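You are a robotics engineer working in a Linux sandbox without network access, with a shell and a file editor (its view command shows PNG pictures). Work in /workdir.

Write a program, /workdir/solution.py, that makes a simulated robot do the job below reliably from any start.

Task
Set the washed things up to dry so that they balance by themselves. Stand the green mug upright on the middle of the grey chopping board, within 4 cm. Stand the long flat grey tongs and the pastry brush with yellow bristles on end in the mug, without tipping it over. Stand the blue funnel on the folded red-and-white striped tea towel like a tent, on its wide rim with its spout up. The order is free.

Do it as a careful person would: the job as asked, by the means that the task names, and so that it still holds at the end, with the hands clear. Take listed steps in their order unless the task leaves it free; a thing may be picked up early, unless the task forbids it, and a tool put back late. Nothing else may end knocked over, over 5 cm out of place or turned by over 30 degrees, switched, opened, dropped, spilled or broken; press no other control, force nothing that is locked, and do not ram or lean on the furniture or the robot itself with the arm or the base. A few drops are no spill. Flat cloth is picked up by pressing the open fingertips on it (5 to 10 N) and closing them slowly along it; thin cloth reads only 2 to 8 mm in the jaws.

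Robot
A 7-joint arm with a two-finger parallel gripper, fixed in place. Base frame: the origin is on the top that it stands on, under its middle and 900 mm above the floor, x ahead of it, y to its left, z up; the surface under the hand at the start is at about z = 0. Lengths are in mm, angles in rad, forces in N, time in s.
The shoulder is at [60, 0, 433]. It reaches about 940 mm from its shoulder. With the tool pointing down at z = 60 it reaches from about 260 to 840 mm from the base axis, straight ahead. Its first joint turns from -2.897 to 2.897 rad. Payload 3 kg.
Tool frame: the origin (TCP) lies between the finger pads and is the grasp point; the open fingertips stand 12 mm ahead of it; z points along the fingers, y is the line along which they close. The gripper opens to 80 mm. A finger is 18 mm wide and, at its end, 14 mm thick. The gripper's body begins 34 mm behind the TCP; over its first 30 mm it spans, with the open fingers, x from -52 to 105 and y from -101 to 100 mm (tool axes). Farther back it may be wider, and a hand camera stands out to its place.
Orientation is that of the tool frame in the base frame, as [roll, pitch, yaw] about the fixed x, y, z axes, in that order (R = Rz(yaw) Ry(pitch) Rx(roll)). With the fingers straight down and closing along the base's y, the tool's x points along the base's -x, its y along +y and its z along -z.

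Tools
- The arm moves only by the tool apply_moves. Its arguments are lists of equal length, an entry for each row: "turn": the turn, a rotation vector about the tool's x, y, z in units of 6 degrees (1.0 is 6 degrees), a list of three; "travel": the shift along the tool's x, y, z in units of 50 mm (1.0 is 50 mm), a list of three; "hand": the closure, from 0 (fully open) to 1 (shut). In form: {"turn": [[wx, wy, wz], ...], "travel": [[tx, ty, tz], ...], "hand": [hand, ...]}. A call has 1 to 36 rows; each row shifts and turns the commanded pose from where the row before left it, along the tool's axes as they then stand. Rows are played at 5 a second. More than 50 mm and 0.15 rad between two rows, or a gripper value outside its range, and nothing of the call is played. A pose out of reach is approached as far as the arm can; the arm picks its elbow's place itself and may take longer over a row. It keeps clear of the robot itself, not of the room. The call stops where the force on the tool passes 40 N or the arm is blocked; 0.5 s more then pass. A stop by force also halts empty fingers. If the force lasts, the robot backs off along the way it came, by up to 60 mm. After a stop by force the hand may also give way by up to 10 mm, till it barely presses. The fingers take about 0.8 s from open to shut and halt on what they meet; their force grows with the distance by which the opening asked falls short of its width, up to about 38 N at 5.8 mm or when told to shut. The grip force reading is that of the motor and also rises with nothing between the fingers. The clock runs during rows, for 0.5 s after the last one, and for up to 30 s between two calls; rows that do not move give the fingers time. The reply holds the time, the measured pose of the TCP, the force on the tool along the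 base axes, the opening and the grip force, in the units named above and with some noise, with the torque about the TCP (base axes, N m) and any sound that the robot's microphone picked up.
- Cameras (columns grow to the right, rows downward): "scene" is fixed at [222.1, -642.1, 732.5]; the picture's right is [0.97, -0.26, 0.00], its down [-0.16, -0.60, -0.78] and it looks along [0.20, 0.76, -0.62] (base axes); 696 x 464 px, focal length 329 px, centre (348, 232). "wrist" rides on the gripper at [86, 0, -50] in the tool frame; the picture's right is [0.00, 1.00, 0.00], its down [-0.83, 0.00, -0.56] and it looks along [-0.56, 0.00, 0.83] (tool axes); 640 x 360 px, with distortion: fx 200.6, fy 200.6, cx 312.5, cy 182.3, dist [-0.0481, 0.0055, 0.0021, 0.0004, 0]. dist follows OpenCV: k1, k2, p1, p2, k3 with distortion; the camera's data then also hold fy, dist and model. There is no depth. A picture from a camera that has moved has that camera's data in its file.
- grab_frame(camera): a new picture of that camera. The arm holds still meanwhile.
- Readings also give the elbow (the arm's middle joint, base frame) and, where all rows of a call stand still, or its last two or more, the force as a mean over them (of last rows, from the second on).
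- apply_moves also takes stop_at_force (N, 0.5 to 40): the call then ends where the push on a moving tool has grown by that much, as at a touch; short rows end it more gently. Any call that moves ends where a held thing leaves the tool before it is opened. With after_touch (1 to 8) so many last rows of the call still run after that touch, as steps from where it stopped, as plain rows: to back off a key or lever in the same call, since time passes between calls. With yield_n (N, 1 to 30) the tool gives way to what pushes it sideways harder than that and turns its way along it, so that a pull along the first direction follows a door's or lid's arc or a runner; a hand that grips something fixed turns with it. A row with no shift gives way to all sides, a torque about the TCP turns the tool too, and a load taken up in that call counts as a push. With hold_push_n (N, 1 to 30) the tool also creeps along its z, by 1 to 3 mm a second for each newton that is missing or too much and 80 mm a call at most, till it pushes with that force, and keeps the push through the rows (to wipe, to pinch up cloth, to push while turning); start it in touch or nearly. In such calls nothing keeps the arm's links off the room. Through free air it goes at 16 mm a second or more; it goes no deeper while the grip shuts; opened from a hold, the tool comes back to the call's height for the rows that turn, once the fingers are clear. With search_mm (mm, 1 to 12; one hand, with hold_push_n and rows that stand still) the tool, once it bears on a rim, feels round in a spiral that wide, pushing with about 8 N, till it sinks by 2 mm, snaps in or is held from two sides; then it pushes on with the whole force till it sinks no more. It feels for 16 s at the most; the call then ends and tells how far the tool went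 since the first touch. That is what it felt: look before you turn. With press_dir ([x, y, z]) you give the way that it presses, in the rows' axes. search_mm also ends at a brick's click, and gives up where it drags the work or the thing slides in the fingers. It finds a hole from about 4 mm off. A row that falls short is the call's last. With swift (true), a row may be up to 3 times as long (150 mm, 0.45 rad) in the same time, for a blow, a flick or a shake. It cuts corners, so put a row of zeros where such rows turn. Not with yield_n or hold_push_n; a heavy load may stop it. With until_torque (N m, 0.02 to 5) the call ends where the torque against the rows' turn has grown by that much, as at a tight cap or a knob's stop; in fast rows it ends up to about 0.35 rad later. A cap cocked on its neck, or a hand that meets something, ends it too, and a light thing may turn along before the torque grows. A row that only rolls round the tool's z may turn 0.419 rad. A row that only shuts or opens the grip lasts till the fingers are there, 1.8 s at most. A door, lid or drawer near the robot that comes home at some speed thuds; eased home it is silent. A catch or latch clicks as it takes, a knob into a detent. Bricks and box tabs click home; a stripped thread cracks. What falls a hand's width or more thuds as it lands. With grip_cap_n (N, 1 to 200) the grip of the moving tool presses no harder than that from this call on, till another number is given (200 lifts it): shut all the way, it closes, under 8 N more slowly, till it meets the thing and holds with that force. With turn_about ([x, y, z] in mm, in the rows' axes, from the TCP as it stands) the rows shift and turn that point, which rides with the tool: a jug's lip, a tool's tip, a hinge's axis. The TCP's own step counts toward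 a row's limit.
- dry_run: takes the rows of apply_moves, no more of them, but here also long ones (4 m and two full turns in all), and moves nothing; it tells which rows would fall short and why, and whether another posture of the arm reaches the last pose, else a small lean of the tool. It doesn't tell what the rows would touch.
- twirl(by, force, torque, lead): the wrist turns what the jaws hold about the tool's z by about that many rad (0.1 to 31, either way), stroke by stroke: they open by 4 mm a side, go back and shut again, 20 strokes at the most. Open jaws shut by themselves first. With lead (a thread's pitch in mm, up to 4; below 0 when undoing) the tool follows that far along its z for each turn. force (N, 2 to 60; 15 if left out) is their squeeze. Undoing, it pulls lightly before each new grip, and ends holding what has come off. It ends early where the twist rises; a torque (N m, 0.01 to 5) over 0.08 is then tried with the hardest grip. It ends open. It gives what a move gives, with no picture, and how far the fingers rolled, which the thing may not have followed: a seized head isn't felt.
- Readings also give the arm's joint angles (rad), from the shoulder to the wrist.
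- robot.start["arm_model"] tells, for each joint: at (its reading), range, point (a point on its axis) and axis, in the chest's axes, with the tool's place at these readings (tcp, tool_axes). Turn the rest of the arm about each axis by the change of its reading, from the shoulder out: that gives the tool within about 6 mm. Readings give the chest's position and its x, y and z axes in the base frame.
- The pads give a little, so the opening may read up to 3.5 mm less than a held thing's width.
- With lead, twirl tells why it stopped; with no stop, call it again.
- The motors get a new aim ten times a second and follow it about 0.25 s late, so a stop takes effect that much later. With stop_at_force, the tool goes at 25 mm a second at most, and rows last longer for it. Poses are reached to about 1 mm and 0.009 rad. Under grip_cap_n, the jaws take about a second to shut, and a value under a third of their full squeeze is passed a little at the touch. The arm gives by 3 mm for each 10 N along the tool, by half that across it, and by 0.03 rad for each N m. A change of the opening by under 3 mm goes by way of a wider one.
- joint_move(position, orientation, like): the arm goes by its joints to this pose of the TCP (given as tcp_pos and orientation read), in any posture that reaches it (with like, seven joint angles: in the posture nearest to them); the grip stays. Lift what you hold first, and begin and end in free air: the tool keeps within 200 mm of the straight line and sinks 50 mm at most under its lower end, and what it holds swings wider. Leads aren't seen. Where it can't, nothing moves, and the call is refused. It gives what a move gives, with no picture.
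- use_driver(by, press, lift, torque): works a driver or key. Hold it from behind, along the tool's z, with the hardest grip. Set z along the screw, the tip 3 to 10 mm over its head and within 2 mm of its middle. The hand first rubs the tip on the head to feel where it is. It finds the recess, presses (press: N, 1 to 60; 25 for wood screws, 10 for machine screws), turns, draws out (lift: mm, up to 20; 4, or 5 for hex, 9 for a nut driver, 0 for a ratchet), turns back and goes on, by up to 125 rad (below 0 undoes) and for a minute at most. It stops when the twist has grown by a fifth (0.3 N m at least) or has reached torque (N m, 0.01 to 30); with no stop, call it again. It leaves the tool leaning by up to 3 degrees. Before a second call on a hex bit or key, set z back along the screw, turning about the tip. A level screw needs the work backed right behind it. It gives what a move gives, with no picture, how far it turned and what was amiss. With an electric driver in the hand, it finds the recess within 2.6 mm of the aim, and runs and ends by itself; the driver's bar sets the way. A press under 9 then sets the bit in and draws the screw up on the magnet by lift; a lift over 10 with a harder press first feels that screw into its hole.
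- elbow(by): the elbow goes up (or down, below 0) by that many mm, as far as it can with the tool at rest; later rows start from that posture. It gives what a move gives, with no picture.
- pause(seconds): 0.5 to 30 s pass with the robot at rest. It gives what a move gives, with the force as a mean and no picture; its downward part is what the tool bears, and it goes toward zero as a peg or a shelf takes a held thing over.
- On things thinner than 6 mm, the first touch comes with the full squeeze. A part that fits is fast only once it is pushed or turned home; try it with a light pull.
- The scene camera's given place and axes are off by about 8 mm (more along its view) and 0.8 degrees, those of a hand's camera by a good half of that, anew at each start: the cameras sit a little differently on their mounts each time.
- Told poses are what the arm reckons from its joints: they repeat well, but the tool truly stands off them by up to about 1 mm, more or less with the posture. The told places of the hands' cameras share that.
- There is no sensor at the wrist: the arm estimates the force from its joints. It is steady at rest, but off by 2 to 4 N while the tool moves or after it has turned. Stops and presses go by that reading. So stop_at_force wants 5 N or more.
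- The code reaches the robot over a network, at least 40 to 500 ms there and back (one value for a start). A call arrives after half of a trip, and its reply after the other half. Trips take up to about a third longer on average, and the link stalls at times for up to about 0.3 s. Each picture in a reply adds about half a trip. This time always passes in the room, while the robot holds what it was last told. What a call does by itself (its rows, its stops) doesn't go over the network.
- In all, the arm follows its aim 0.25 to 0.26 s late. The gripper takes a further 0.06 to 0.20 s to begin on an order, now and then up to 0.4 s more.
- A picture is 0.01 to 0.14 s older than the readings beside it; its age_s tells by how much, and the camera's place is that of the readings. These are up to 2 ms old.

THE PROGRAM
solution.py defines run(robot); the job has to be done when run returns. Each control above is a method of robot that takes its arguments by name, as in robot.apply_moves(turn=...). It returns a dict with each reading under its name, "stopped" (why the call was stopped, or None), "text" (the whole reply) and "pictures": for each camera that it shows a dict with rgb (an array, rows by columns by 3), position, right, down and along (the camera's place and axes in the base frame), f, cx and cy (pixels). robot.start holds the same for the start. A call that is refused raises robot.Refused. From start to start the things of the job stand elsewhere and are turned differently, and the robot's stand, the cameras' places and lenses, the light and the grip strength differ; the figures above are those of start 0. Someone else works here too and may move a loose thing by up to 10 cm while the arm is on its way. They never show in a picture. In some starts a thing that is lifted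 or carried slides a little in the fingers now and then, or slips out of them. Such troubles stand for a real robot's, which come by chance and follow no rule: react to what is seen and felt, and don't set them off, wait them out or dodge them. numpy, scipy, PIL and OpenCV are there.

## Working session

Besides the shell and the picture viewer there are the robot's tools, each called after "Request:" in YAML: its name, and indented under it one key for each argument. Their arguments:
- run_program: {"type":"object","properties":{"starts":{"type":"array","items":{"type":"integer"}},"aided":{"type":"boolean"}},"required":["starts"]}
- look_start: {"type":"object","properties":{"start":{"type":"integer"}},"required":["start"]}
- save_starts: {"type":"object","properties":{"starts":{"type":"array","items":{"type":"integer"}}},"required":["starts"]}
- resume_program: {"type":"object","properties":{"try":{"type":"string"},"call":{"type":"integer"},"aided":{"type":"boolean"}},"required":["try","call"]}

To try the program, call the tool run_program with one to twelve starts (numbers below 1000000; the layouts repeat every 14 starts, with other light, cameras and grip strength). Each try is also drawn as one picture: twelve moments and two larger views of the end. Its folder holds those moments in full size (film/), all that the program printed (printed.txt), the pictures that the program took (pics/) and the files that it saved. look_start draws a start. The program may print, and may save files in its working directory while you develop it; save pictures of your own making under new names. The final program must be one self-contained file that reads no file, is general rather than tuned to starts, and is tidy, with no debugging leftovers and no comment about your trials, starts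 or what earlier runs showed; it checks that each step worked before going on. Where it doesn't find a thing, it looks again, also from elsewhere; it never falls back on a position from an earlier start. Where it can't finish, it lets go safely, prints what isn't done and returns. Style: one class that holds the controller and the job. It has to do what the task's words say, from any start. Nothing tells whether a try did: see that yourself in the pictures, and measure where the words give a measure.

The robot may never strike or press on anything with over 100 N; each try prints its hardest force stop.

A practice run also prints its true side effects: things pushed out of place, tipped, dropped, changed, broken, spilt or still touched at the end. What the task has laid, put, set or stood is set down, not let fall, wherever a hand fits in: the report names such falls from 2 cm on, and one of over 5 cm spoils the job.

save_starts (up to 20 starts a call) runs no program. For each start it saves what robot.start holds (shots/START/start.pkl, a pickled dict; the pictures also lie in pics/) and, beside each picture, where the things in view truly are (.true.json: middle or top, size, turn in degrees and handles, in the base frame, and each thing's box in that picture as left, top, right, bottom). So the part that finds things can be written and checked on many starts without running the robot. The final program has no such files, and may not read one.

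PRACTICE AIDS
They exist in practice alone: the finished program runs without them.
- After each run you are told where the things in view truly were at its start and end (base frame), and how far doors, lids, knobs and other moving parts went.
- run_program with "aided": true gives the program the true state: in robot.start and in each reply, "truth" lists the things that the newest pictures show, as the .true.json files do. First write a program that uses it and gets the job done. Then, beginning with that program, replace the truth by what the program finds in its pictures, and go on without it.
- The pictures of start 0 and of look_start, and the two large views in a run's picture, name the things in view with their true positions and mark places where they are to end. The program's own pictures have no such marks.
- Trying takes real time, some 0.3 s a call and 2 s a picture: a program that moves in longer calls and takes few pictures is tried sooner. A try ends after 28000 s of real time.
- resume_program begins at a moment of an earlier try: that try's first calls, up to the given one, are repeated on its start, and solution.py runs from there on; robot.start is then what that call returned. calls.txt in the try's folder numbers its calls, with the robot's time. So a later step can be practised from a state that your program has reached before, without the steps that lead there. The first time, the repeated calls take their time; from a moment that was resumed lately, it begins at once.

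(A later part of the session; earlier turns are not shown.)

```bash
cd /workdir && cat src/a_head.py src/b_motion.py
```

```text
"""Set the washed things up to dry: funnel on the towel, mug on the board, tongs and brush in the mug.

Lengths are in mm, angles in rad, and poses are 4 x 4 matrices (or stacks of them) in the base frame.
"""
from itertools import combinations, product
from types import SimpleNamespace

import cv2
import numpy as np
from numpy.linalg import inv, norm
from scipy.optimize import least_squares
from scipy.spatial import cKDTree
from scipy.spatial.transform import Rotation, Slerp

X, Y, Z = np.eye(3)
TURN = 2 * np.pi
RODS = ("tongs", "brush")
BASES = {"funnel": "towel", "mug": "board", "tongs": "mug", "brush": "mug"}  # what goes where, in this order
MATS = {"board": (135, 100, 8), "towel": (74, 77, 16)}  # half length, half width, height
MUG_RADIUS, MUG_BORE, MUG_HEIGHT, MUG_FLOOR = 38.5, 34.5, 95, 7
HALF_LENGTH = {"tongs": 152, "brush": 111}
OPENING = {"mug": 38, "funnel": 46, "tongs": 54, "brush": 48}
HELD_GAP = {"mug": (2, 13), "funnel": (8, 23), "tongs": (5, 28), "brush": (3, 20)}
TELLTALES = {"pale": "pale streak", "dark": "dark streak"}  # what a colour is searched by
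LEAST_QUALITY = {"board": 0.45, "towel": 0.35, "funnel": 0.35, "mug": 0.38, "brush": 0.42, "tongs": 0.45}

# The hand as boxes in the tool frame: body (two), rear mount, camera, its stalk, flange and wrist.
HAND_BOXES = np.array([
    [[-21, -102, -55], [21, 102, -34]], [[-31, -104, -105], [31, 104, -55]],
    [[-53, -55, -90], [-30, 55, -37]], [[72, -18, -82], [112, 18, -40]],
    [[30, -9, -103], [80, 9, -62]], [[-50, -92, -165], [50, 92, -100]],
    [[-56, -56, -290], [56, 56, -165]]], float)
BASE_PLATE = np.array([[-192, -128, 68], [154, 212, 105]], float)


def pose(position=(0, 0, 0), rotation=np.eye(3)):
    position, rotation = np.asarray(position, float), np.asarray(rotation, float)
    result = np.zeros(np.broadcast_shapes(position.shape[:-1], rotation.shape[:-2]) + (4, 4))
    result[..., :3, :3], result[..., :3, 3], result[..., 3, 3] = rotation, position, 1
    return result


def turned(axis, angle=1.0):
    return pose(rotation=Rotation.from_rotvec(np.asarray(angle)[..., None] * axis).as_matrix())


def nudged(poses, shift, turn):
    """Poses shifted, and turned about their own origins, along the base axes."""
    return pose(poses[..., :3, 3] + shift, (turned(turn) @ poses)[..., :3, :3])


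def placed(poses, points):
    return points @ np.swapaxes(poses[..., :3, :3], -1, -2) + poses[..., None, :3, 3]


def apart(first, second):
    """The distance and the angle between poses."""
    trace = (first[..., :3, :3] * second[..., :3, :3]).sum((-1, -2))
    return norm(first[..., :3, 3] - second[..., :3, 3], axis=-1), np.arccos(np.clip((trace - 1) / 2, -1, 1))


def heading(angle):
    return np.stack([np.cos(angle), np.sin(angle), np.zeros_like(angle)], -1)


def bearing(vector):
    return np.arctan2(vector[..., 1], vector[..., 0])


def wrapped(angle):
    return (angle + np.pi) % TURN - np.pi


def around(count):
    return np.arange(count) * TURN / count


def swing(source, target):
    """The shortest turn that takes one unit vector to another."""
    axis = np.cross(source, target)
    sine = norm(axis, axis=-1)
    return turned(axis, np.arctan2(sine, (source * target).sum(-1)) / np.maximum(sine, 1e-9))


def downward(side, tilt=0.0):
    """The tool pointing down, its camera toward the bearing `side`, its fingers tilted toward that side."""
    return turned(Z, side) @ turned(X, np.pi) @ turned(Y, tilt)


def ramp(value, low, high):
    return np.clip((value - low) / (high - low), 0, 1).astype(np.float32)


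def disc(radius):
    return cv2.getStructuringElement(cv2.MORPH_ELLIPSE, (2 * int(radius) + 1,) * 2)


def sampled(image, pixels):
    """The image's values at a grid of pixel positions, and zero outside it."""
    return cv2.remap(image, np.asarray(pixels, np.float32), None, cv2.INTER_LINEAR)


def closed(image, size):
    return cv2.morphologyEx(image, cv2.MORPH_CLOSE, np.ones((size, size), np.uint8))


class DryingJob:
    """The controller and the job. A step that doesn't work raises RuntimeError and is tried anew."""

    def __init__(self, robot):
        self.robot = robot
        self.random = np.random.default_rng(0)
        start, arm = robot.start, robot.start["arm_model"]
        chest = pose(start["chest position"], Rotation.from_matrix(np.transpose(start["chest axes"])).as_matrix())
        self.arm = SimpleNamespace(
            zero=np.array(arm["at"]), limits=np.array(arm["range"]), points=placed(chest, np.array(arm["point"])),
            axes=np.array(arm["axis"]) @ chest[:3, :3].T,
            tool=chest @ pose(arm["tcp"], Rotation.from_matrix(np.transpose(arm["tool_axes"])).as_matrix()))
        self.pivot = self.arm.points[0] * [1, 1, 0]
        self.shapes = self.make_shapes()
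        self.stand = self.make_stand()
        self.clutter = np.zeros((0, 3))
        self.counter = np.zeros((0, 3))
        self.on_counter = None
        self.mount_error = np.eye(4)
        self.things = {}
        self.doubtful = set(self.shapes)
        self.held = None
        self.awkward = []
        self.opening = 80.0
        self.read(start)

    # ------------------------------------------------------------------ shapes

    @staticmethod
    def make_shape(lofts, rests):
        """A shape from lofts (a colour and a series of rings) and the turns in which it can rest."""
        pieces, cores = [], {}
        for colour, rings in lofts:
            for first, last in zip(rings, rings[1:]):
                points = np.linspace(first, last, int(norm(last - first, axis=1).max() / 9) + 2)
                pieces.append((colour, points.reshape(-1, 3)))
                cores.setdefault(colour, []).extend((0.6 * points + 0.4 * points.mean(1, keepdims=True)).reshape(-1, 3))
        cloud = np.vstack([points for _, points in pieces])
        return SimpleNamespace(
            pieces=pieces, cloud=cloud, sparse=cloud[::len(cloud) // 60 | 1],
            cores={colour: np.array(points[::len(cloud) // 30 | 1]) for colour, points in cores.items()},
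            rests=np.array([pose(-Z * placed(rest, cloud)[:, 2].min()) @ rest for rest in rests]))

    def make_shapes(self):
        """The forms that each thing can have. Rods lie along x, with the hinge or the bristles at +x."""
        def circles(*levels):
            return [heading(around(24)) * radius + Z * height for height, radius in levels]

        def bar(*stations):
            return [np.array([[x, -half, low], [x, half, low], [x, half, high], [x, -half, high]], float)
                    for x, half, low, high in stations]

        def mat(name, colour, corner):
            length, width, height = MATS[name]
            angles = around(24) + TURN / 48
            outline = heading(angles) * corner + np.sign(heading(angles)) * [length - corner, width - corner, 0]
            return self.make_shape([(colour, [outline, outline + Z * height])], [np.eye(4)])

        def open_tongs(spread, rest):
            legs = [("dark", bar(*[(x, half, side * (4 + spread * (137 - x)), side * (7.5 + spread * (137 - x)))
                                   for x, half in outline])) for side in (1, -1)]
            return self.make_shape([*legs, hinge_tab], [rest])

        level, on_side = np.eye(4), turned(Y, np.pi / 2)
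        outline = [(-152, 4), (-144, 11.5), (-100, 12.8), (-70, 7.5), (142, 8.6)]
        hinge_tab = ("dark", bar((142, 3.5, -3, 3), (152, 3.5, -3, 3)))
        handle = [np.array([[38 + out * np.cos(angle), y, 54 + (out - 3) * np.sin(angle)]
                            for out, y in ((31, -6), (31, 6), (37.5, 6), (37.5, -6))])
                  for angle in np.linspace(-np.pi / 2, np.pi / 2, 7)]
        mug = [("green", handle), ("green", circles((0, MUG_RADIUS - 3), (MUG_HEIGHT, MUG_RADIUS))),
               ("mouth", circles((MUG_HEIGHT, MUG_BORE), (MUG_HEIGHT, MUG_RADIUS)))]
        funnel = [("blue", circles((0, 57.5), (5, 57), (68, 8.3), (125, 5.7))),
                  ("blue", bar((55, 12, 0, 3), (71, 11, 0, 3), (77, 5, 0, 3)))]
        brush = [("pale", bar((-111, 2, -2, 2), (-104, 7.6, -2.5, 2.5), (10, 5.4, -2.5, 2.5), (56, 7.2, -2.5, 2.5))),
                 ("yellow", bar((56, 16.5, -6, 6), (100, 16.5, -4, 4), (111, 7, -3, 3)))]
        return {
            "board": [mat("board", "slate", 18)],
            "towel": [mat("towel", "striped", 6)],
            "mug": [self.make_shape(mug, [level, on_side @ turned(Z, 1.1), on_side @ turned(Z, -1.1)])],
            "funnel": [self.make_shape(funnel, [level] + [turned(Y, 1.97) @ turned(Z, a) for a in (1, -1, np.pi)])],
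            "tongs": [self.make_shape([("dark", bar(*[(x, half, -7, 7) for x, half in outline])), hinge_tab], [level]),
                      open_tongs(0.028, turned(Y, 0.028)), open_tongs(0.065, turned(X, np.pi / 2))],
            "brush": [self.make_shape(brush, [turned(Y, -0.022)])]}

    def make_stand(self):
        """Points on the robot's base plate and column."""
        plate = np.array(list(product(*[np.linspace(*span, n) for span, n in zip(BASE_PLATE.T, (18, 18, 2))])))
        column = [self.pivot + 85 * heading(around(24)) + Z * height for height in range(120, 520, 25)]
        return np.vstack([plate] + column)

    # ------------------------------------------------------------------ the arm

    def forward(self, joints):
        """The tool's poses and the joints' points and axes, for a stack of joint angles."""
        chain, points, axes = pose(np.zeros((len(joints), 3))), [], []
        for point, axis, angle in zip(self.arm.points, self.arm.axes, (joints - self.arm.zero).T):
            points.append(chain[:, :3, :3] @ point + chain[:, :3, 3])
            axes.append(chain[:, :3, :3] @ axis)
            chain = chain @ pose(point) @ turned(axis, angle) @ pose(-point)
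        return chain @ self.arm.tool, np.stack(points, 1), np.stack(axes, 1)

    def wrist_angle(self, tools):
        """Roughly the last joint's angle at these poses, with the elbow up."""
        side = bearing((swing(tools[..., :3, 2], -Z) @ tools)[..., :3, 0])
        middle = self.arm.limits[6].mean()
        return middle + wrapped(bearing(tools[..., :3, 3] - self.pivot) + np.pi - side - middle)

    def postures(self, tools):
        """Joint angles for a stack of poses, and how strained each is (infinite where out of reach)."""
        low, high = self.arm.limits.T.copy()
        low[3] = 0.5  # the arm is fully stretched here
        joints = np.tile([0, 0.4, 0, 2.0, 0, 0.8, 0], (len(tools), 1))
        joints[:, 0] = bearing(tools[:, :3, 3] - 150 * tools[:, :3, 2] - self.pivot)
        joints[:, 6] = self.wrist_angle(tools)
        for easing in [1] * 18 + [0] * 6:
            reached, points, axes = self.forward(joints)
            turn = Rotation.from_matrix(tools[:, :3, :3] @ reached[:, :3, :3].transpose(0, 2, 1)).as_rotvec()
            error = np.hstack([(tools - reached)[:, :3, 3] / 300, turn])
            columns = np.concatenate([np.cross(axes, reached[:, None, :3, 3] - points) / 300, axes], 2)
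            jacobian = columns.transpose(0, 2, 1)
            ease = 0.4 * (np.exp((low - joints) / 0.25) - np.exp((joints - high) / 0.25))
            ease[:, 2] -= 0.12 * joints[:, 2]
            ease = easing * ease[..., None]
            step = ease + columns @ np.linalg.solve(jacobian @ columns + 2e-3 * np.eye(6),
                                                    error[..., None] - jacobian @ ease)
            joints = np.clip(joints + step[..., 0] / np.maximum(1, abs(step).max(1) / 0.4), low, high)
        room = np.minimum(joints - low, high - joints)
        strain = 4 * np.exp(-room / 0.15).sum(1) + 0.4 * joints[:, 2] ** 2 + 0.1 * joints[:, 4] ** 2
        for failed in self.awkward:
            distance, angle = apart(tools, failed)
            strain += 2.0 * ((distance < 60) & (angle < 0.3))
        return joints, np.where(norm(error, axis=1) < 0.004, strain, np.inf)

    # ------------------------------------------------------------------ room to move

    @staticmethod
    def finger_boxes(gap):
        one = np.array([[[-9, gap / 2, -8], [9, gap / 2 + 14, 12]], [[-11, gap / 2 + 3, -36], [11, gap / 2 + 26, -8]]])
        return np.concatenate([one, np.sort(one * [1, -1, 1], axis=1)])

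    @staticmethod
    def box_corners(boxes):
        return np.array([list(product(*box.T)) for box in boxes])

    def cloud(self, name):
        return placed(self.things[name].pose, self.things[name].shape.cloud)

    def obstacles(self, *but, clutter_height=np.inf):
        """Points on all that stands on the counter, but for the named things and the held one."""
        skipped = set(but) | set(MATS) | {self.held.name if self.held else None}
        return np.vstack([self.stand, self.clutter[self.clutter[:, 2] <= clutter_height]]
                         + [self.cloud(name) for name in self.things if name not in skipped])

    def ground(self, points):
        """The height of the counter, the board or the towel under each point."""
        height = np.zeros(points.shape[:-1])
        for name, (length, width, top) in MATS.items():
            if name in self.things:
                local = abs(placed(inv(self.things[name].pose), points))
                height = np.maximum(height, top * ((local[..., 0] < length) & (local[..., 1] < width)))
        return height

    @staticmethod
    def box_distance(tool, boxes, points):
        """The least distance from boxes in the tool frame to any of the points, up to 60."""
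        local = (points - tool[:3, 3]) @ tool[:3, :3]
        local = local[((local > boxes.min((0, 1)) - 60) & (local < boxes.max((0, 1)) + 60)).all(1), None]
        outside = np.maximum(np.maximum(boxes[:, 0] - local, local - boxes[:, 1]), 0)
        return np.sqrt((outside ** 2).sum(-1).min(initial=60 ** 2))

    def hand_room(self, tools, points, gap):
        """How far the hand stays from the points, and its body from the counter, over these poses."""
        boxes = np.concatenate([HAND_BOXES, self.finger_boxes(gap)])
        body = placed(np.array(tools), self.box_corners(HAND_BOXES).reshape(-1, 3))
        return min(2 * (body[..., 2] - self.ground(body)).min(), *[self.box_distance(t, boxes, points) for t in tools])

    def arm_room(self, joints, tree):
        """How far the forearm and the wrist stay from the points in the tree and from the counter."""
        points = self.forward(joints[None])[1][0]
        spine = np.vstack([np.linspace(points[3], points[5], 9), np.linspace(points[5], points[6], 3)])
        return min(tree.query(spine)[0].min(), spine[:, 2].min()) - 85

    def route(self, target):
        """Poses from here to the target, round the robot's column and no higher than is needed."""
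        ends = np.array([self.tool, target])
        offsets = ends[:, :3, 3] - self.pivot
        angles = bearing(offsets)
        last_joints = np.array([self.joints[6], self.postures(target[None])[0][0, 6]])
        wrists = last_joints + wrapped(self.wrist_angle(ends) - last_joints)
        leans = Rotation.from_matrix(swing(-Z, (turned(Z, -angles) @ ends)[:, :3, 2])[:, :3, :3]).as_rotvec()
        count = int(max(apart(*ends)[0] / 20, (abs(np.diff(wrists - angles)[0]) + apart(*ends)[1]) / 0.2)) + 3
        angle, radius, height, wrist, lean = (np.linspace(*pair, count) for pair in (
            angles, norm(offsets[:, :2], axis=1), offsets[:, 2], wrists, leans))
        detour = np.sin(np.linspace(0, np.pi, count)) * min(1, count / 20)
        radius += detour * np.maximum(0, 380 - radius)
        path = (pose(self.pivot + heading(angle) * radius[:, None] + np.outer(height, Z))
                @ turned(Z, angle) @ turned(lean) @ downward(np.pi - wrist))
        points = self.obstacles()
        tree = cKDTree(points)
        boxes = np.concatenate([HAND_BOXES, self.finger_boxes(self.gap)])
        corners = self.box_corners(boxes).reshape(-1, 3)
        load = placed(self.held.grip, self.things[self.held.name].shape.cloud[::3]) if self.held else corners[-1:]

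        def room(tool):
            lowest = placed(tool, np.vstack([corners, load]))
            return min(self.box_distance(tool, boxes, points), (lowest[:, 2] - self.ground(lowest)).min(),
                       tree.query(placed(tool, load), distance_upper_bound=60)[0].min())

        index = np.arange(count)
        margins = np.minimum(25, np.minimum(room(ends[0]) + 4 * index, room(ends[1]) + 4 * index[::-1]) - 1)
        lifts = [next((lift + 20 for lift in range(300, -1, -20) if room(pose(Z * lift) @ tool) < margin), 0)
                 for tool, margin in zip(path, margins)]
        lifts = np.pad(lifts, 1)
        floor = height + np.max([lifts[:-2], lifts[1:-1], lifts[2:]], axis=0)
        path[:, 2, 3] = np.minimum(np.maximum.accumulate(floor), np.maximum.accumulate(floor[::-1])[::-1])
        return [*path, target]

    # ------------------------------------------------------------------ moving

    def read(self, reply):
        self.tool = pose(reply["tcp_pos"], Rotation.from_euler("xyz", reply["orientation"]).as_matrix())
        self.joints = np.array(reply["joint angles"])
        self.gap = reply["finger_gap"]
        if self.held:
            name = self.held.name
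            self.things[name].pose = self.tool @ self.held.grip
            if self.gap < 1.5 or "left the tool" in (reply["stopped"] or ""):
                self.held = None
                raise RuntimeError(f"the {name} left the fingers")
        return reply["stopped"]

    def play(self, path, step=None, **options):
        """Move through the poses, easing in and out. Returns why the arm was stopped, or None."""
        step = step or (28 if self.held else 45)
        path = np.array([self.tool, *path])
        distance, angle = apart(path[:-1], path[1:])
        times = np.r_[0, np.cumsum(np.maximum(distance / step, angle / np.clip(step / 230, 0.02, 0.14)) + 1e-6)]
        speeds = np.ones(int(times[-1]) + 2)
        speeds[[0, -1]] = 0.5
        marks = np.minimum(np.r_[0, np.cumsum(speeds)] * times[-1] / speeds.sum(), times[-1])
        poses = pose(np.column_stack([np.interp(marks, times, values) for values in path[:, :3, 3].T]),
                     Slerp(times, Rotation.from_matrix(path[:, :3, :3]))(marks).as_matrix())
        rows = inv(poses[:-1]) @ poses[1:]
        for part in np.array_split(np.arange(len(rows)), (len(rows) + 35) // 36):
            stopped = self.read(self.robot.apply_moves(
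                turn=(Rotation.from_matrix(rows[part, :3, :3]).as_rotvec(degrees=True) / 6).tolist(),
                travel=(rows[part, :3, 3] / 50).tolist(), hand=[1 - self.opening / 80] * len(part), **options))
            if stopped or not self.is_at(poses[part[-1] + 1]):
                break
        return stopped

    def is_at(self, target):
        distance, angle = apart(self.tool, target)
        return distance < 5 and angle < 0.04

    def feel(self, *path, step=5):
        """Move slowly through the poses, until something is touched. Returns whether it was."""
        return bool(self.play(path, step=step, stop_at_force=6))

    def set_opening(self, opening):
        self.opening = float(np.clip(opening, 0, 80))
        still = [[0, 0, 0]] * 2
        self.read(self.robot.apply_moves(turn=still, travel=still, hand=[1 - self.opening / 80] * 2))

    def reposture(self, target):
        """Rise clear of everything and go by the joints to an easy posture over the target."""
        def aloft(tool):
            offset = (tool[:3, 3] - self.pivot) * [1, 1, 0]
            position = self.pivot + offset / norm(offset) * np.clip(norm(offset), 420, 560) + Z * 430
            return pose(position) @ swing(tool[:3, 2], -Z) @ pose(rotation=tool[:3, :3])

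        self.play(self.route(aloft(self.tool)))
        if self.tool[2, 3] < 350:
            raise RuntimeError("the arm can't rise")
        over = aloft(target)
        self.read(self.robot.joint_move(
            position=over[:3, 3].tolist(), orientation=Rotation.from_matrix(over[:3, :3]).as_euler("xyz").tolist(),
            like=self.postures(over[None])[0][0].tolist()))

    def go(self, target):
        """Travel to the target through free air."""
        if abs(self.joints[2]) > 1.2 and not self.held:
            self.reposture(target)
        stopped = self.play(self.route(target))
        if not stopped and not self.is_at(target):
            self.reposture(target)
            stopped = self.play(self.route(target))
        if stopped or not self.is_at(target):
            self.awkward.append(target)
            raise RuntimeError(stopped or "the arm fell short")
```

```bash
cd /workdir && cat src/c_pictures.py src/c_find.py
```

```text
    # ------------------------------------------------------------------ pictures

    def look(self):
        """A view from the hand's camera: where it was taken, and what each pixel may show."""
        picture = self.robot.grab_frame(camera="wrist")["pictures"]["wrist"]
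        lens = np.array([[picture["f"], 0, picture["cx"]], [0, picture.get("fy", picture["f"]), picture["cy"]], Z])
        rgb = cv2.undistort(picture["rgb"].astype(np.float32) / 255, lens, np.array(picture.get("dist", np.zeros(5))))
        axes = Rotation.from_matrix(np.column_stack([picture[axis] for axis in ("right", "down", "along")]))
        view = SimpleNamespace(lens=lens, camera=pose(picture["position"], axes.as_matrix()),
                               shade=np.log(rgb.mean(2) + 0.05), colours=self.classify(rgb))
        fingers = self.box_corners(self.finger_boxes(self.gap)).reshape(2, 16, 3)
        if self.held and self.held.name == "brush":  # its head may lie in front of all but the fingertips
            fingers = fingers[:, :8]
        view.screens = [*placed(self.tool, fingers), *placed(self.tool, self.box_corners(HAND_BOXES[:1])),
                        self.stand[self.stand[:, 2] < 110], self.stand[self.stand[:, 2] > 110]]
        return view

    @staticmethod
    def classify(rgb):
        """How well each pixel fits each colour, judged against the wood of the counter near it."""
        rgb = cv2.GaussianBlur(rgb, (0, 0), 0.6)
        hue, saturation, value = cv2.split(cv2.cvtColor(rgb, cv2.COLOR_RGB2HSV))
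        hue, chroma = (hue + 60) % 360 - 60, saturation * value
        gold = (rgb[..., 1] - rgb[..., 2]) / (value + 0.02)
        warm = ramp(hue, 12, 17) * ramp(hue, 66, 61) * ramp(chroma, 0.08, 0.3) ** 2

        def on_wood(channel):
            total, weight = (cv2.blur(cv2.blur(layer, (91, 91)), (91, 91)) + 0.25 * layer.mean() + 1e-6
                             for layer in (warm * channel, warm))
            return total / weight

        tint, strength, light = hue - np.clip(on_wood(hue), 21, 28), chroma / on_wood(chroma), value / on_wood(value)
        blue = ramp(hue, 185, 205) * ramp(hue, 280, 260) * ramp(saturation, 0.2, 0.35) * ramp(light, 0.1, 0.2)
        green = (ramp(hue - 20 * ramp(light, 0.6, 0.9), 40, 50) * ramp(hue, 170, 150) * ramp(saturation, 0.18, 0.35))
        red = ramp(tint, -9, -15) * ramp(hue, -30, -15) * ramp(saturation, 0.35, 0.5) * ramp(light, 0.35, 0.5)
        yellow = ramp(tint, 4, 9) * ramp(hue, 70, 62) * ramp(gold / on_wood(gold), 1.05, 1.35) * (1 - green)
        plain = (1 - blue) * (1 - green) * (1 - red) * (1 - yellow)
        grey = plain * np.maximum(ramp(strength, 0.7, 0.35), ramp(light, 0.55, 0.35))
        wood = plain * (1 - grey) * ramp(hue, 10, 15) * ramp(hue, 66, 61)
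        slate = ramp(saturation, 0.28, 0.16) * ramp(light, 0.25, 0.4) * ramp(light, 0.99, 0.92)
        dark = grey * ramp(light, 0.99, 0.9)
        streak = ramp((chroma + 0.04) / (closed(chroma, 25) + 0.04), 0.65, 0.4).clip(0.3)
        return {"blue": blue, "green": green, "yellow": closed(yellow, 5), "wood": wood, "pale": grey, "dark": dark,
                "pale streak": grey * np.maximum(streak, ramp(value / (0.01 - closed(-value, 15)), 1.1, 1.3)),
                "dark streak": dark * np.maximum(streak, ramp(value / closed(value, 19), 0.92, 0.75)),
                "mouth": (1 - green) * ramp(saturation, 0.45, 0.3),
                "slate": (1 - wood) * ramp(cv2.blur(slate, (15, 15)), 0.05, 0.2),
                "striped": (1 - wood) * (1 - yellow) * ramp(cv2.blur(red, (25, 25)), 0.05, 0.15)}

    def pixels(self, view, points):
        """Where points show in a view; those behind the camera are put far outside it."""
        matrix = view.lens @ inv(view.camera @ self.mount_error)[:3]
        scaled = points @ matrix[:, :3].T + matrix[:, 3]
        return np.where(scaled[..., 2:] > 15, scaled[..., :2] / np.maximum(scaled[..., 2:], 15), -3e4).astype(np.float32)

    @staticmethod
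    def on_level(cameras, rays, heights):
        """Where rays, given in the cameras' frames, reach these heights."""
        directions = (cameras[..., :3, :3] @ rays[..., None])[..., 0]
        return cameras[..., :3, 3] + directions * ((heights - cameras[..., 2, 3]) / directions[..., 2])[..., None]

    def silhouette(self, view, solids, grow=0):
        """The pixels that convex solids, each given by its points, cover in a view."""
        mask = np.zeros(view.shade.shape, np.uint8)
        for points in solids:
            pixels = self.pixels(view, points)
            pixels = pixels[pixels[:, 0] > -2e4]
            if len(pixels) > 2:
                cv2.fillConvexPoly(mask, cv2.convexHull(pixels).round().astype(np.int32), 1)
        return cv2.dilate(mask, disc(grow)).astype(np.float32)

    def solids(self, *names):
        return [placed(self.things[name].pose, points)
                for name in names if name in self.things for _, points in self.things[name].shape.pieces]

    def unscreened(self, view, *names, grow=5):
        """The pixels that neither the robot nor the named things cover."""
        return 1 - self.silhouette(view, view.screens + self.solids(*names), grow)

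    def calibrate(self, views):
        """Find how the camera sits on its mount: the wood's grain must lie alike in all views."""
        def mounted(error):
            lens = np.eye(4)
            lens[:2, :3] += np.array([[error[6], 0, error[7]], [0, error[6], error[8]]]) / 1000
            return pose(error[:3]) @ turned(error[3:6] / 500) @ lens

        def grain(view):
            pixels = self.pixels(view, grid)
            wood = cv2.erode(sampled(view.colours["wood"] * self.unscreened(view, grow=20), pixels).round(), disc(3))
            shade = sampled(view.shade, pixels) * wood
            fine, coarse = (cv2.GaussianBlur(shade, (0, 0), size) / (cv2.GaussianBlur(wood, (0, 0), size) + 1e-6)
                            for size in (1, 5))
            detail = (fine - coarse) * wood
            detail /= np.sqrt(cv2.GaussianBlur(detail ** 2, (0, 0), 12)) + 1e-3
            return np.clip(128 + 40 * detail, 0, 255).astype(np.uint8), cv2.erode(wood, disc(9)).astype(np.uint8)

        def mismatch(error):
            spots = self.on_level(cameras @ mounted(error), rays, 0)
            return np.r_[(spots[:, 0] - spots[:, 1])[:, :2].ravel(), 0.1 * error]

        grid, error = self.counter_grid(2), np.zeros(9)
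        for levels in (2, 1, 0):
            cameras, rays = [], []
            for pair in combinations([(view.camera, *grain(view)) for view in views], 2):
                places, images, masks = map(np.array, zip(*pair))
                marks = cv2.goodFeaturesToTrack(images[0], 60, 0.05, 12, mask=masks.min(0), blockSize=15)
                if marks is None:
                    continue
                twins, found, misfit = cv2.calcOpticalFlowPyrLK(*images, marks, None, winSize=(31, 31), maxLevel=levels)
                for cells in np.hstack([marks, twins])[(found[:, 0] > 0) & (misfit[:, 0] < 22)]:
                    spots = grid[0, 0] + 2 * np.pad(cells, ((0, 0), (0, 1)))
                    cameras.append(places)
                    rays.append(placed(inv(places @ self.mount_error), spots[:, None])[:, 0])
            if len(rays) < 40:
                return False
            cameras, rays = np.array(cameras), np.array(rays)
            error = least_squares(mismatch, error, loss="cauchy", f_scale=0.5 + levels).x
            self.mount_error = mounted(error)
        return True

    @staticmethod
    def counter_grid(cell):
        xs, ys = np.meshgrid(np.arange(-100, 1100, cell), np.arange(-800, 900, cell))
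        return np.dstack([xs, ys, 0.0 * xs])

    # ------------------------------------------------------------------ finding things

    def fused(self, views, colour, points):
        """How much of a colour the views show at each of a grid of points, and how many views show it."""
        layers = sum(sampled(np.dstack([view.colours[colour] * view.clear, view.clear]), self.pixels(view, points))
                     for view in views)
        return layers[..., 0], layers[..., 1]

    def best_covering(self, views, shape, poses, count, spacing):
        """A few of the poses, well apart, in which the shape covers most of its own colours."""
        scores = []
        for part in np.array_split(poses, len(poses) // 4000 + 1):
            sums = [np.sum(self.fused(views, TELLTALES.get(colour, colour), placed(part, core)), axis=2) / len(core)
                    for colour, core in shape.cores.items()]
            scores.extend(np.prod([shown / np.maximum(seen + 0.3, 2) + 0.1 for shown, seen in sums], axis=0))
        poses, chosen = poses[np.argsort(scores)[::-1]], []
        while len(poses) and len(chosen) < count:
            chosen.append(poses[0])
            poses = poses[apart(poses, poses[0])[0] > spacing]
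        return chosen

    def resting_guesses(self, views, shape, area, count):
        """Random poses in an area of the counter, most of them where the views show the shape's main colour."""
        colour, core = next(iter(shape.cores.items()))
        anchors = placed(shape.rests, core).mean(1)
        grid = self.counter_grid(5)
        shown, seen = self.fused(views, TELLTALES.get(colour, colour), grid + Z * anchors[0, 2])
        weights = ((shown / np.maximum(seen + 0.3, 2)) ** 4 * area).ravel().astype(float) + 1e-9
        spots = self.random.choice(grid.reshape(-1, 3), count, p=weights / weights.sum())
        rests = self.random.choice(pose(anchors * [-1, -1, 0]) @ shape.rests, count)
        return pose(spots) @ turned(Z, self.random.uniform(0, TURN, count)) @ rests

    def leaning_guesses(self, name, count):
        """Random poses of a rod that stands in the mug."""
        radii = (MUG_BORE - 4) * self.random.random((2, count, 1)) ** 0.3
        foot, rim = self.things["mug"].pose[:3, 3] + heading(self.random.uniform(0, TURN, (2, count))) * radii
        rise = rim - foot + Z * (MUG_HEIGHT - MUG_FLOOR)
        rise /= norm(rise, axis=1, keepdims=True)
        return (pose(foot + Z * MUG_FLOOR + rise * HALF_LENGTH[name]) @ swing(X, rise * self.random.choice([1, -1], (count, 1)))
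                @ turned(X, self.random.uniform(0, TURN, count)))

    def rim(self, view, solid):
        """Points along a convex solid's outline in a view, each followed by the way outward in the picture."""
        solid = solid[self.pixels(view, solid)[:, 0] > -2e4]
        if len(solid) < 3:
            return np.zeros((0, 5))
        corners = cv2.convexHull(self.pixels(view, solid), returnPoints=False)[:, 0]
        ring = solid[[*corners, corners[0]]]
        edges = np.diff(self.pixels(view, ring), axis=0)
        lengths = np.r_[0, np.cumsum(norm(edges, axis=1))]
        marks = np.arange(0.5, lengths[-1], 3)
        edges = edges[np.searchsorted(lengths, marks) - 1]
        return np.column_stack([*(np.interp(marks, lengths, values) for values in ring.T),
                                edges[:, ::-1] * [1, -1] / norm(edges, axis=1, keepdims=True)])

    def outlines(self, views, shape, where):
        """For each view and colour: the shape's points on its outline, and a short step outward at each."""
        parts = []
        for view in views:
            clear = view.clear
            for colour in reversed(shape.cores):
                solids = [placed(where, points) for own, points in shape.pieces if own == colour]
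                points, normals = np.hsplit(np.vstack([self.rim(view, solid) for solid in solids]), [3])
                if not len(points):
                    continue
                pixels, covered = self.pixels(view, points[None]), self.silhouette(view, solids)
                shown = (sampled(clear, pixels - 2 * normals) - sampled(covered, pixels + 2 * normals))[0] > 0.6
                steps = normals * np.maximum(1.5, 200 / norm(points - view.camera[:3, 3], axis=1, keepdims=True))
                clear = clear - covered
                if shown.any():
                    parts.append((view, colour, placed(inv(where), points[shown]), steps[shown]))
        return parts

    def agreement(self, outlines, poses):
        """For each pose and each point of the outlines, how clearly the thing's edge shows there (0 to 1)."""
        scores = [np.zeros((len(poses), 15))]
        for view, colour, points, steps in outlines:
            pixels, score = self.pixels(view, placed(poses, points)), 0
            for sides in ((-1, 1), (-1.7, 2.7)):
                (inner, outer), shades = ([sampled(layer, pixels + side * steps) for side in sides]
                                          for layer in (view.colours[colour], view.shade))
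                contrast = 0.8 * ramp(abs(shades[0] - shades[1]), 0.04, 0.25) * (colour in (*TELLTALES, "yellow", "mouth"))
                score += inner * np.maximum(1 - outer, contrast) / 2
            scores.append(score)
        return np.hstack(scores)

    def jiggled(self, where, frame, spread):
        """The pose itself, and poses a little or a good deal off it along and about the frame's axes."""
        steps = self.random.normal(size=(120, 6)) * spread * 20 ** -self.random.random((120, 1))
        steps *= self.random.random(steps.shape) < np.linspace(0, 1, len(steps))[:, None] ** 0.5
        return frame @ pose(steps[:, :3]) @ turned(steps[:, 3:]) @ inv(frame) @ where

    def nearby(self, name, shape, where):
        """Poses near this one in which a thing can be held, lean or rest, and what speaks against each."""
        if self.held and self.held.name == name:
            axis = self.held.grip[:3, 0 if name in RODS else 2]
            frame = self.tool @ turned(Y, np.arctan2(axis[0], axis[2]))
            poses = self.jiggled(where, frame, [5, 3, 25, 0.04, 0.3, 0.05 * (name == "mug")])
            distance, angle = apart(poses, self.tool @ self.held.grip)
            return poses, distance / 500 + angle / 5
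        if name in RODS and abs(where[2, 0]) > 0.5:
            frame = where @ pose(X * np.sign(where[2, 0]) * self.random.uniform(-HALF_LENGTH[name], 50))
            poses, floor = self.jiggled(where, frame, [0, 10, 10, 0.3, 0.1, 0.1]), self.things["mug"].pose[:3, 3] + Z * MUG_FLOOR
            poses[:, 2, 3] -= placed(poses, shape.sparse)[..., 2].min(1) - floor[2]
            points = placed(poses, shape.sparse) - floor
            widest = (norm(points[..., :2], axis=2) * (points[..., 2] < MUG_HEIGHT - MUG_FLOOR)).max(1)
            return poses, np.maximum(0, widest - MUG_BORE - 1) / 50 + poses[:, 2, 3] / 400
        frame = pose(where[:3, 3]) @ turned(Z, bearing(where[:3, 0]))
        poses = self.jiggled(where, frame, [25, 15, 0, 0, 0.05 * (name in RODS), 0.12])
        if name in MATS:
            return poses, np.zeros(len(poses))
        points = placed(poses, shape.sparse)
        poses[:, 2, 3] -= (points[..., 2] - self.ground(0.9 * points + 0.1 * poses[:, None, :3, 3])).min(1)
        return poses, poses[:, 2, 3] / 120 * (name in RODS)

    def fit(self, views, name, shape, where, rounds, leash=np.inf):
        """The thing, moved from a guess (by `leash` at most) until its outline lies best on the edges in the views."""
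        outlines, tether = self.outlines(views, shape, where), placed(where, shape.sparse)
        for _ in range(rounds):
            for _ in range(2):
                poses, costs = self.nearby(name, shape, where)
                costs += np.maximum(0, norm(placed(poses, shape.sparse) - tether, axis=2).max(1) - leash)
                where = poses[np.argmax(self.agreement(outlines, poses).mean(1) - costs)]
            outlines = self.outlines(views, shape, where)
        scores = self.agreement(outlines, where[None])[0]
        return SimpleNamespace(pose=where, shape=shape, quality=scores.mean(), length=len(scores))

    @staticmethod
    def ranked(fits):
        """The fits, with the one that explains most of the edges first."""
        par = 0.6 * max(fit.quality for fit in fits)
        return sorted(fits, key=lambda fit: fit.length * (par - fit.quality))

    def polish(self, views, name, thing):
        """The best fit among the turns and forms of a thing that look much alike."""
        shapes, turns, rounds = [thing.shape], turned(Z, [0, np.pi if name in RODS else np.pi / 2]), 3
        if name in RODS and abs(thing.pose[2, 0]) > 0.5:
            shapes, turns = self.shapes[name], np.vstack([turns, turns @ turned(X, np.pi / 2)])
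        elif name in ("mug", "funnel"):
            turns, rounds = turned(Z, around(48 if thing.pose[2, 2] > 0.9 else 1)), 0
        where = self.fit(views, name, thing.shape, thing.pose, 2).pose
        best = self.ranked([self.fit(views, name, shape, where @ turn, rounds) for shape, turn in product(shapes, turns)])[0]
        return self.fit(views, name, best.shape, best.pose, 6)

    def screen(self, views, name):
        """Mark in each view the pixels in which this thing can show."""
        others = {"brush" if name == "tongs" else None, self.held.name if self.held else None} - {name}
        for view in views:
            view.clear = self.unscreened(view, *others, grow=3)

    def search(self, views, name, centre=None):
        """The best fit of a thing near a given point, or else anywhere in reach."""
        self.screen(views, name)
        grid = self.counter_grid(5)
        area = cv2.dilate(self.on_counter, disc(4)) * (norm(grid - self.pivot, axis=2) < 980)
        if centre is not None:
            area *= norm((grid - centre)[..., :2], axis=2) < 280
        guesses = [(self.things[name].shape, self.things[name].pose)] if name in self.things else []
        for shape in self.shapes[name]:
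            poses = self.resting_guesses(views, shape, area, 30000 if name in RODS else 8000)
            poses[:, 2, 3] += self.ground(poses[:, :3, 3]) * (name not in MATS)
            guesses += [(shape, where) for where in self.best_covering(views, shape, poses, 5, 70)]
            if name in RODS and self.stands_on("mug", "board", 200):
                poses = self.leaning_guesses(name, 20000)
                guesses += [(shape, where) for where in self.best_covering(views, shape, poses, 4, 12)]
        fits = self.ranked([self.fit(views, name, *guess, 3) for guess in guesses])
        return self.ranked([self.polish(views, name, fit) for fit in fits[:2]])[0]

    def refit(self, view, name):
        """A thing as a new view shows it, and whether it has clearly left the pose that it was thought to have."""
        self.screen([view], name)
        thing = self.things[name]
        near = self.fit([view], name, thing.shape, thing.pose, 5, leash=6)
        far = self.fit([view], name, thing.shape, near.pose, 10)
        return (far, True) if far.quality > near.quality + 0.08 else (near, False)

    def map_counter(self, views):
        """Note where the counter is bare, and how far it reaches."""
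        self.screen(views, None)
        grid = self.counter_grid(5)
        shown, seen = self.fused(views, "wood", grid)
        bare = cv2.morphologyEx((shown > 0.6 * seen + 0.25).astype(np.uint8), cv2.MORPH_OPEN, disc(2))
        if not bare.any():
            raise RuntimeError("the counter doesn't show in the pictures")
        patches = cv2.findContours(closed(bare, 11), cv2.RETR_EXTERNAL, cv2.CHAIN_APPROX_SIMPLE)[0]
        self.on_counter = cv2.fillConvexPoly(0 * bare, cv2.convexHull(max(patches, key=cv2.contourArea)), 1)
        self.counter = grid[bare * self.on_counter > 0]

    def map_clutter(self, views):
        """Note the space that other things may fill: no view shows the wood or a known thing through it."""
        top = self.counter_grid(5)[cv2.erode(self.on_counter, disc(5)) > 0]
        for view in views:
            view.clear = self.unscreened(view, "mug", "funnel")
            other = (view.colours["wood"] < 0.3) * self.silhouette(view, [top]) * self.unscreened(view, *self.things)
            view.colours["other"] = closed(cv2.morphologyEx(other, cv2.MORPH_OPEN, disc(2)), 9)
        grid, layers, borne = self.counter_grid(15), [], True
        for height in range(30, 260, 20):
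            shown, seen = self.fused(views, "other", grid + Z * height)
            filled = (shown > 0.5) & (shown > 0.7 * seen) & borne & (norm(grid - self.pivot, axis=2) > 220)
            layers.append(grid[filled] + Z * height)
            borne = filled | (height < 70)
        self.clutter = np.vstack(layers)
```

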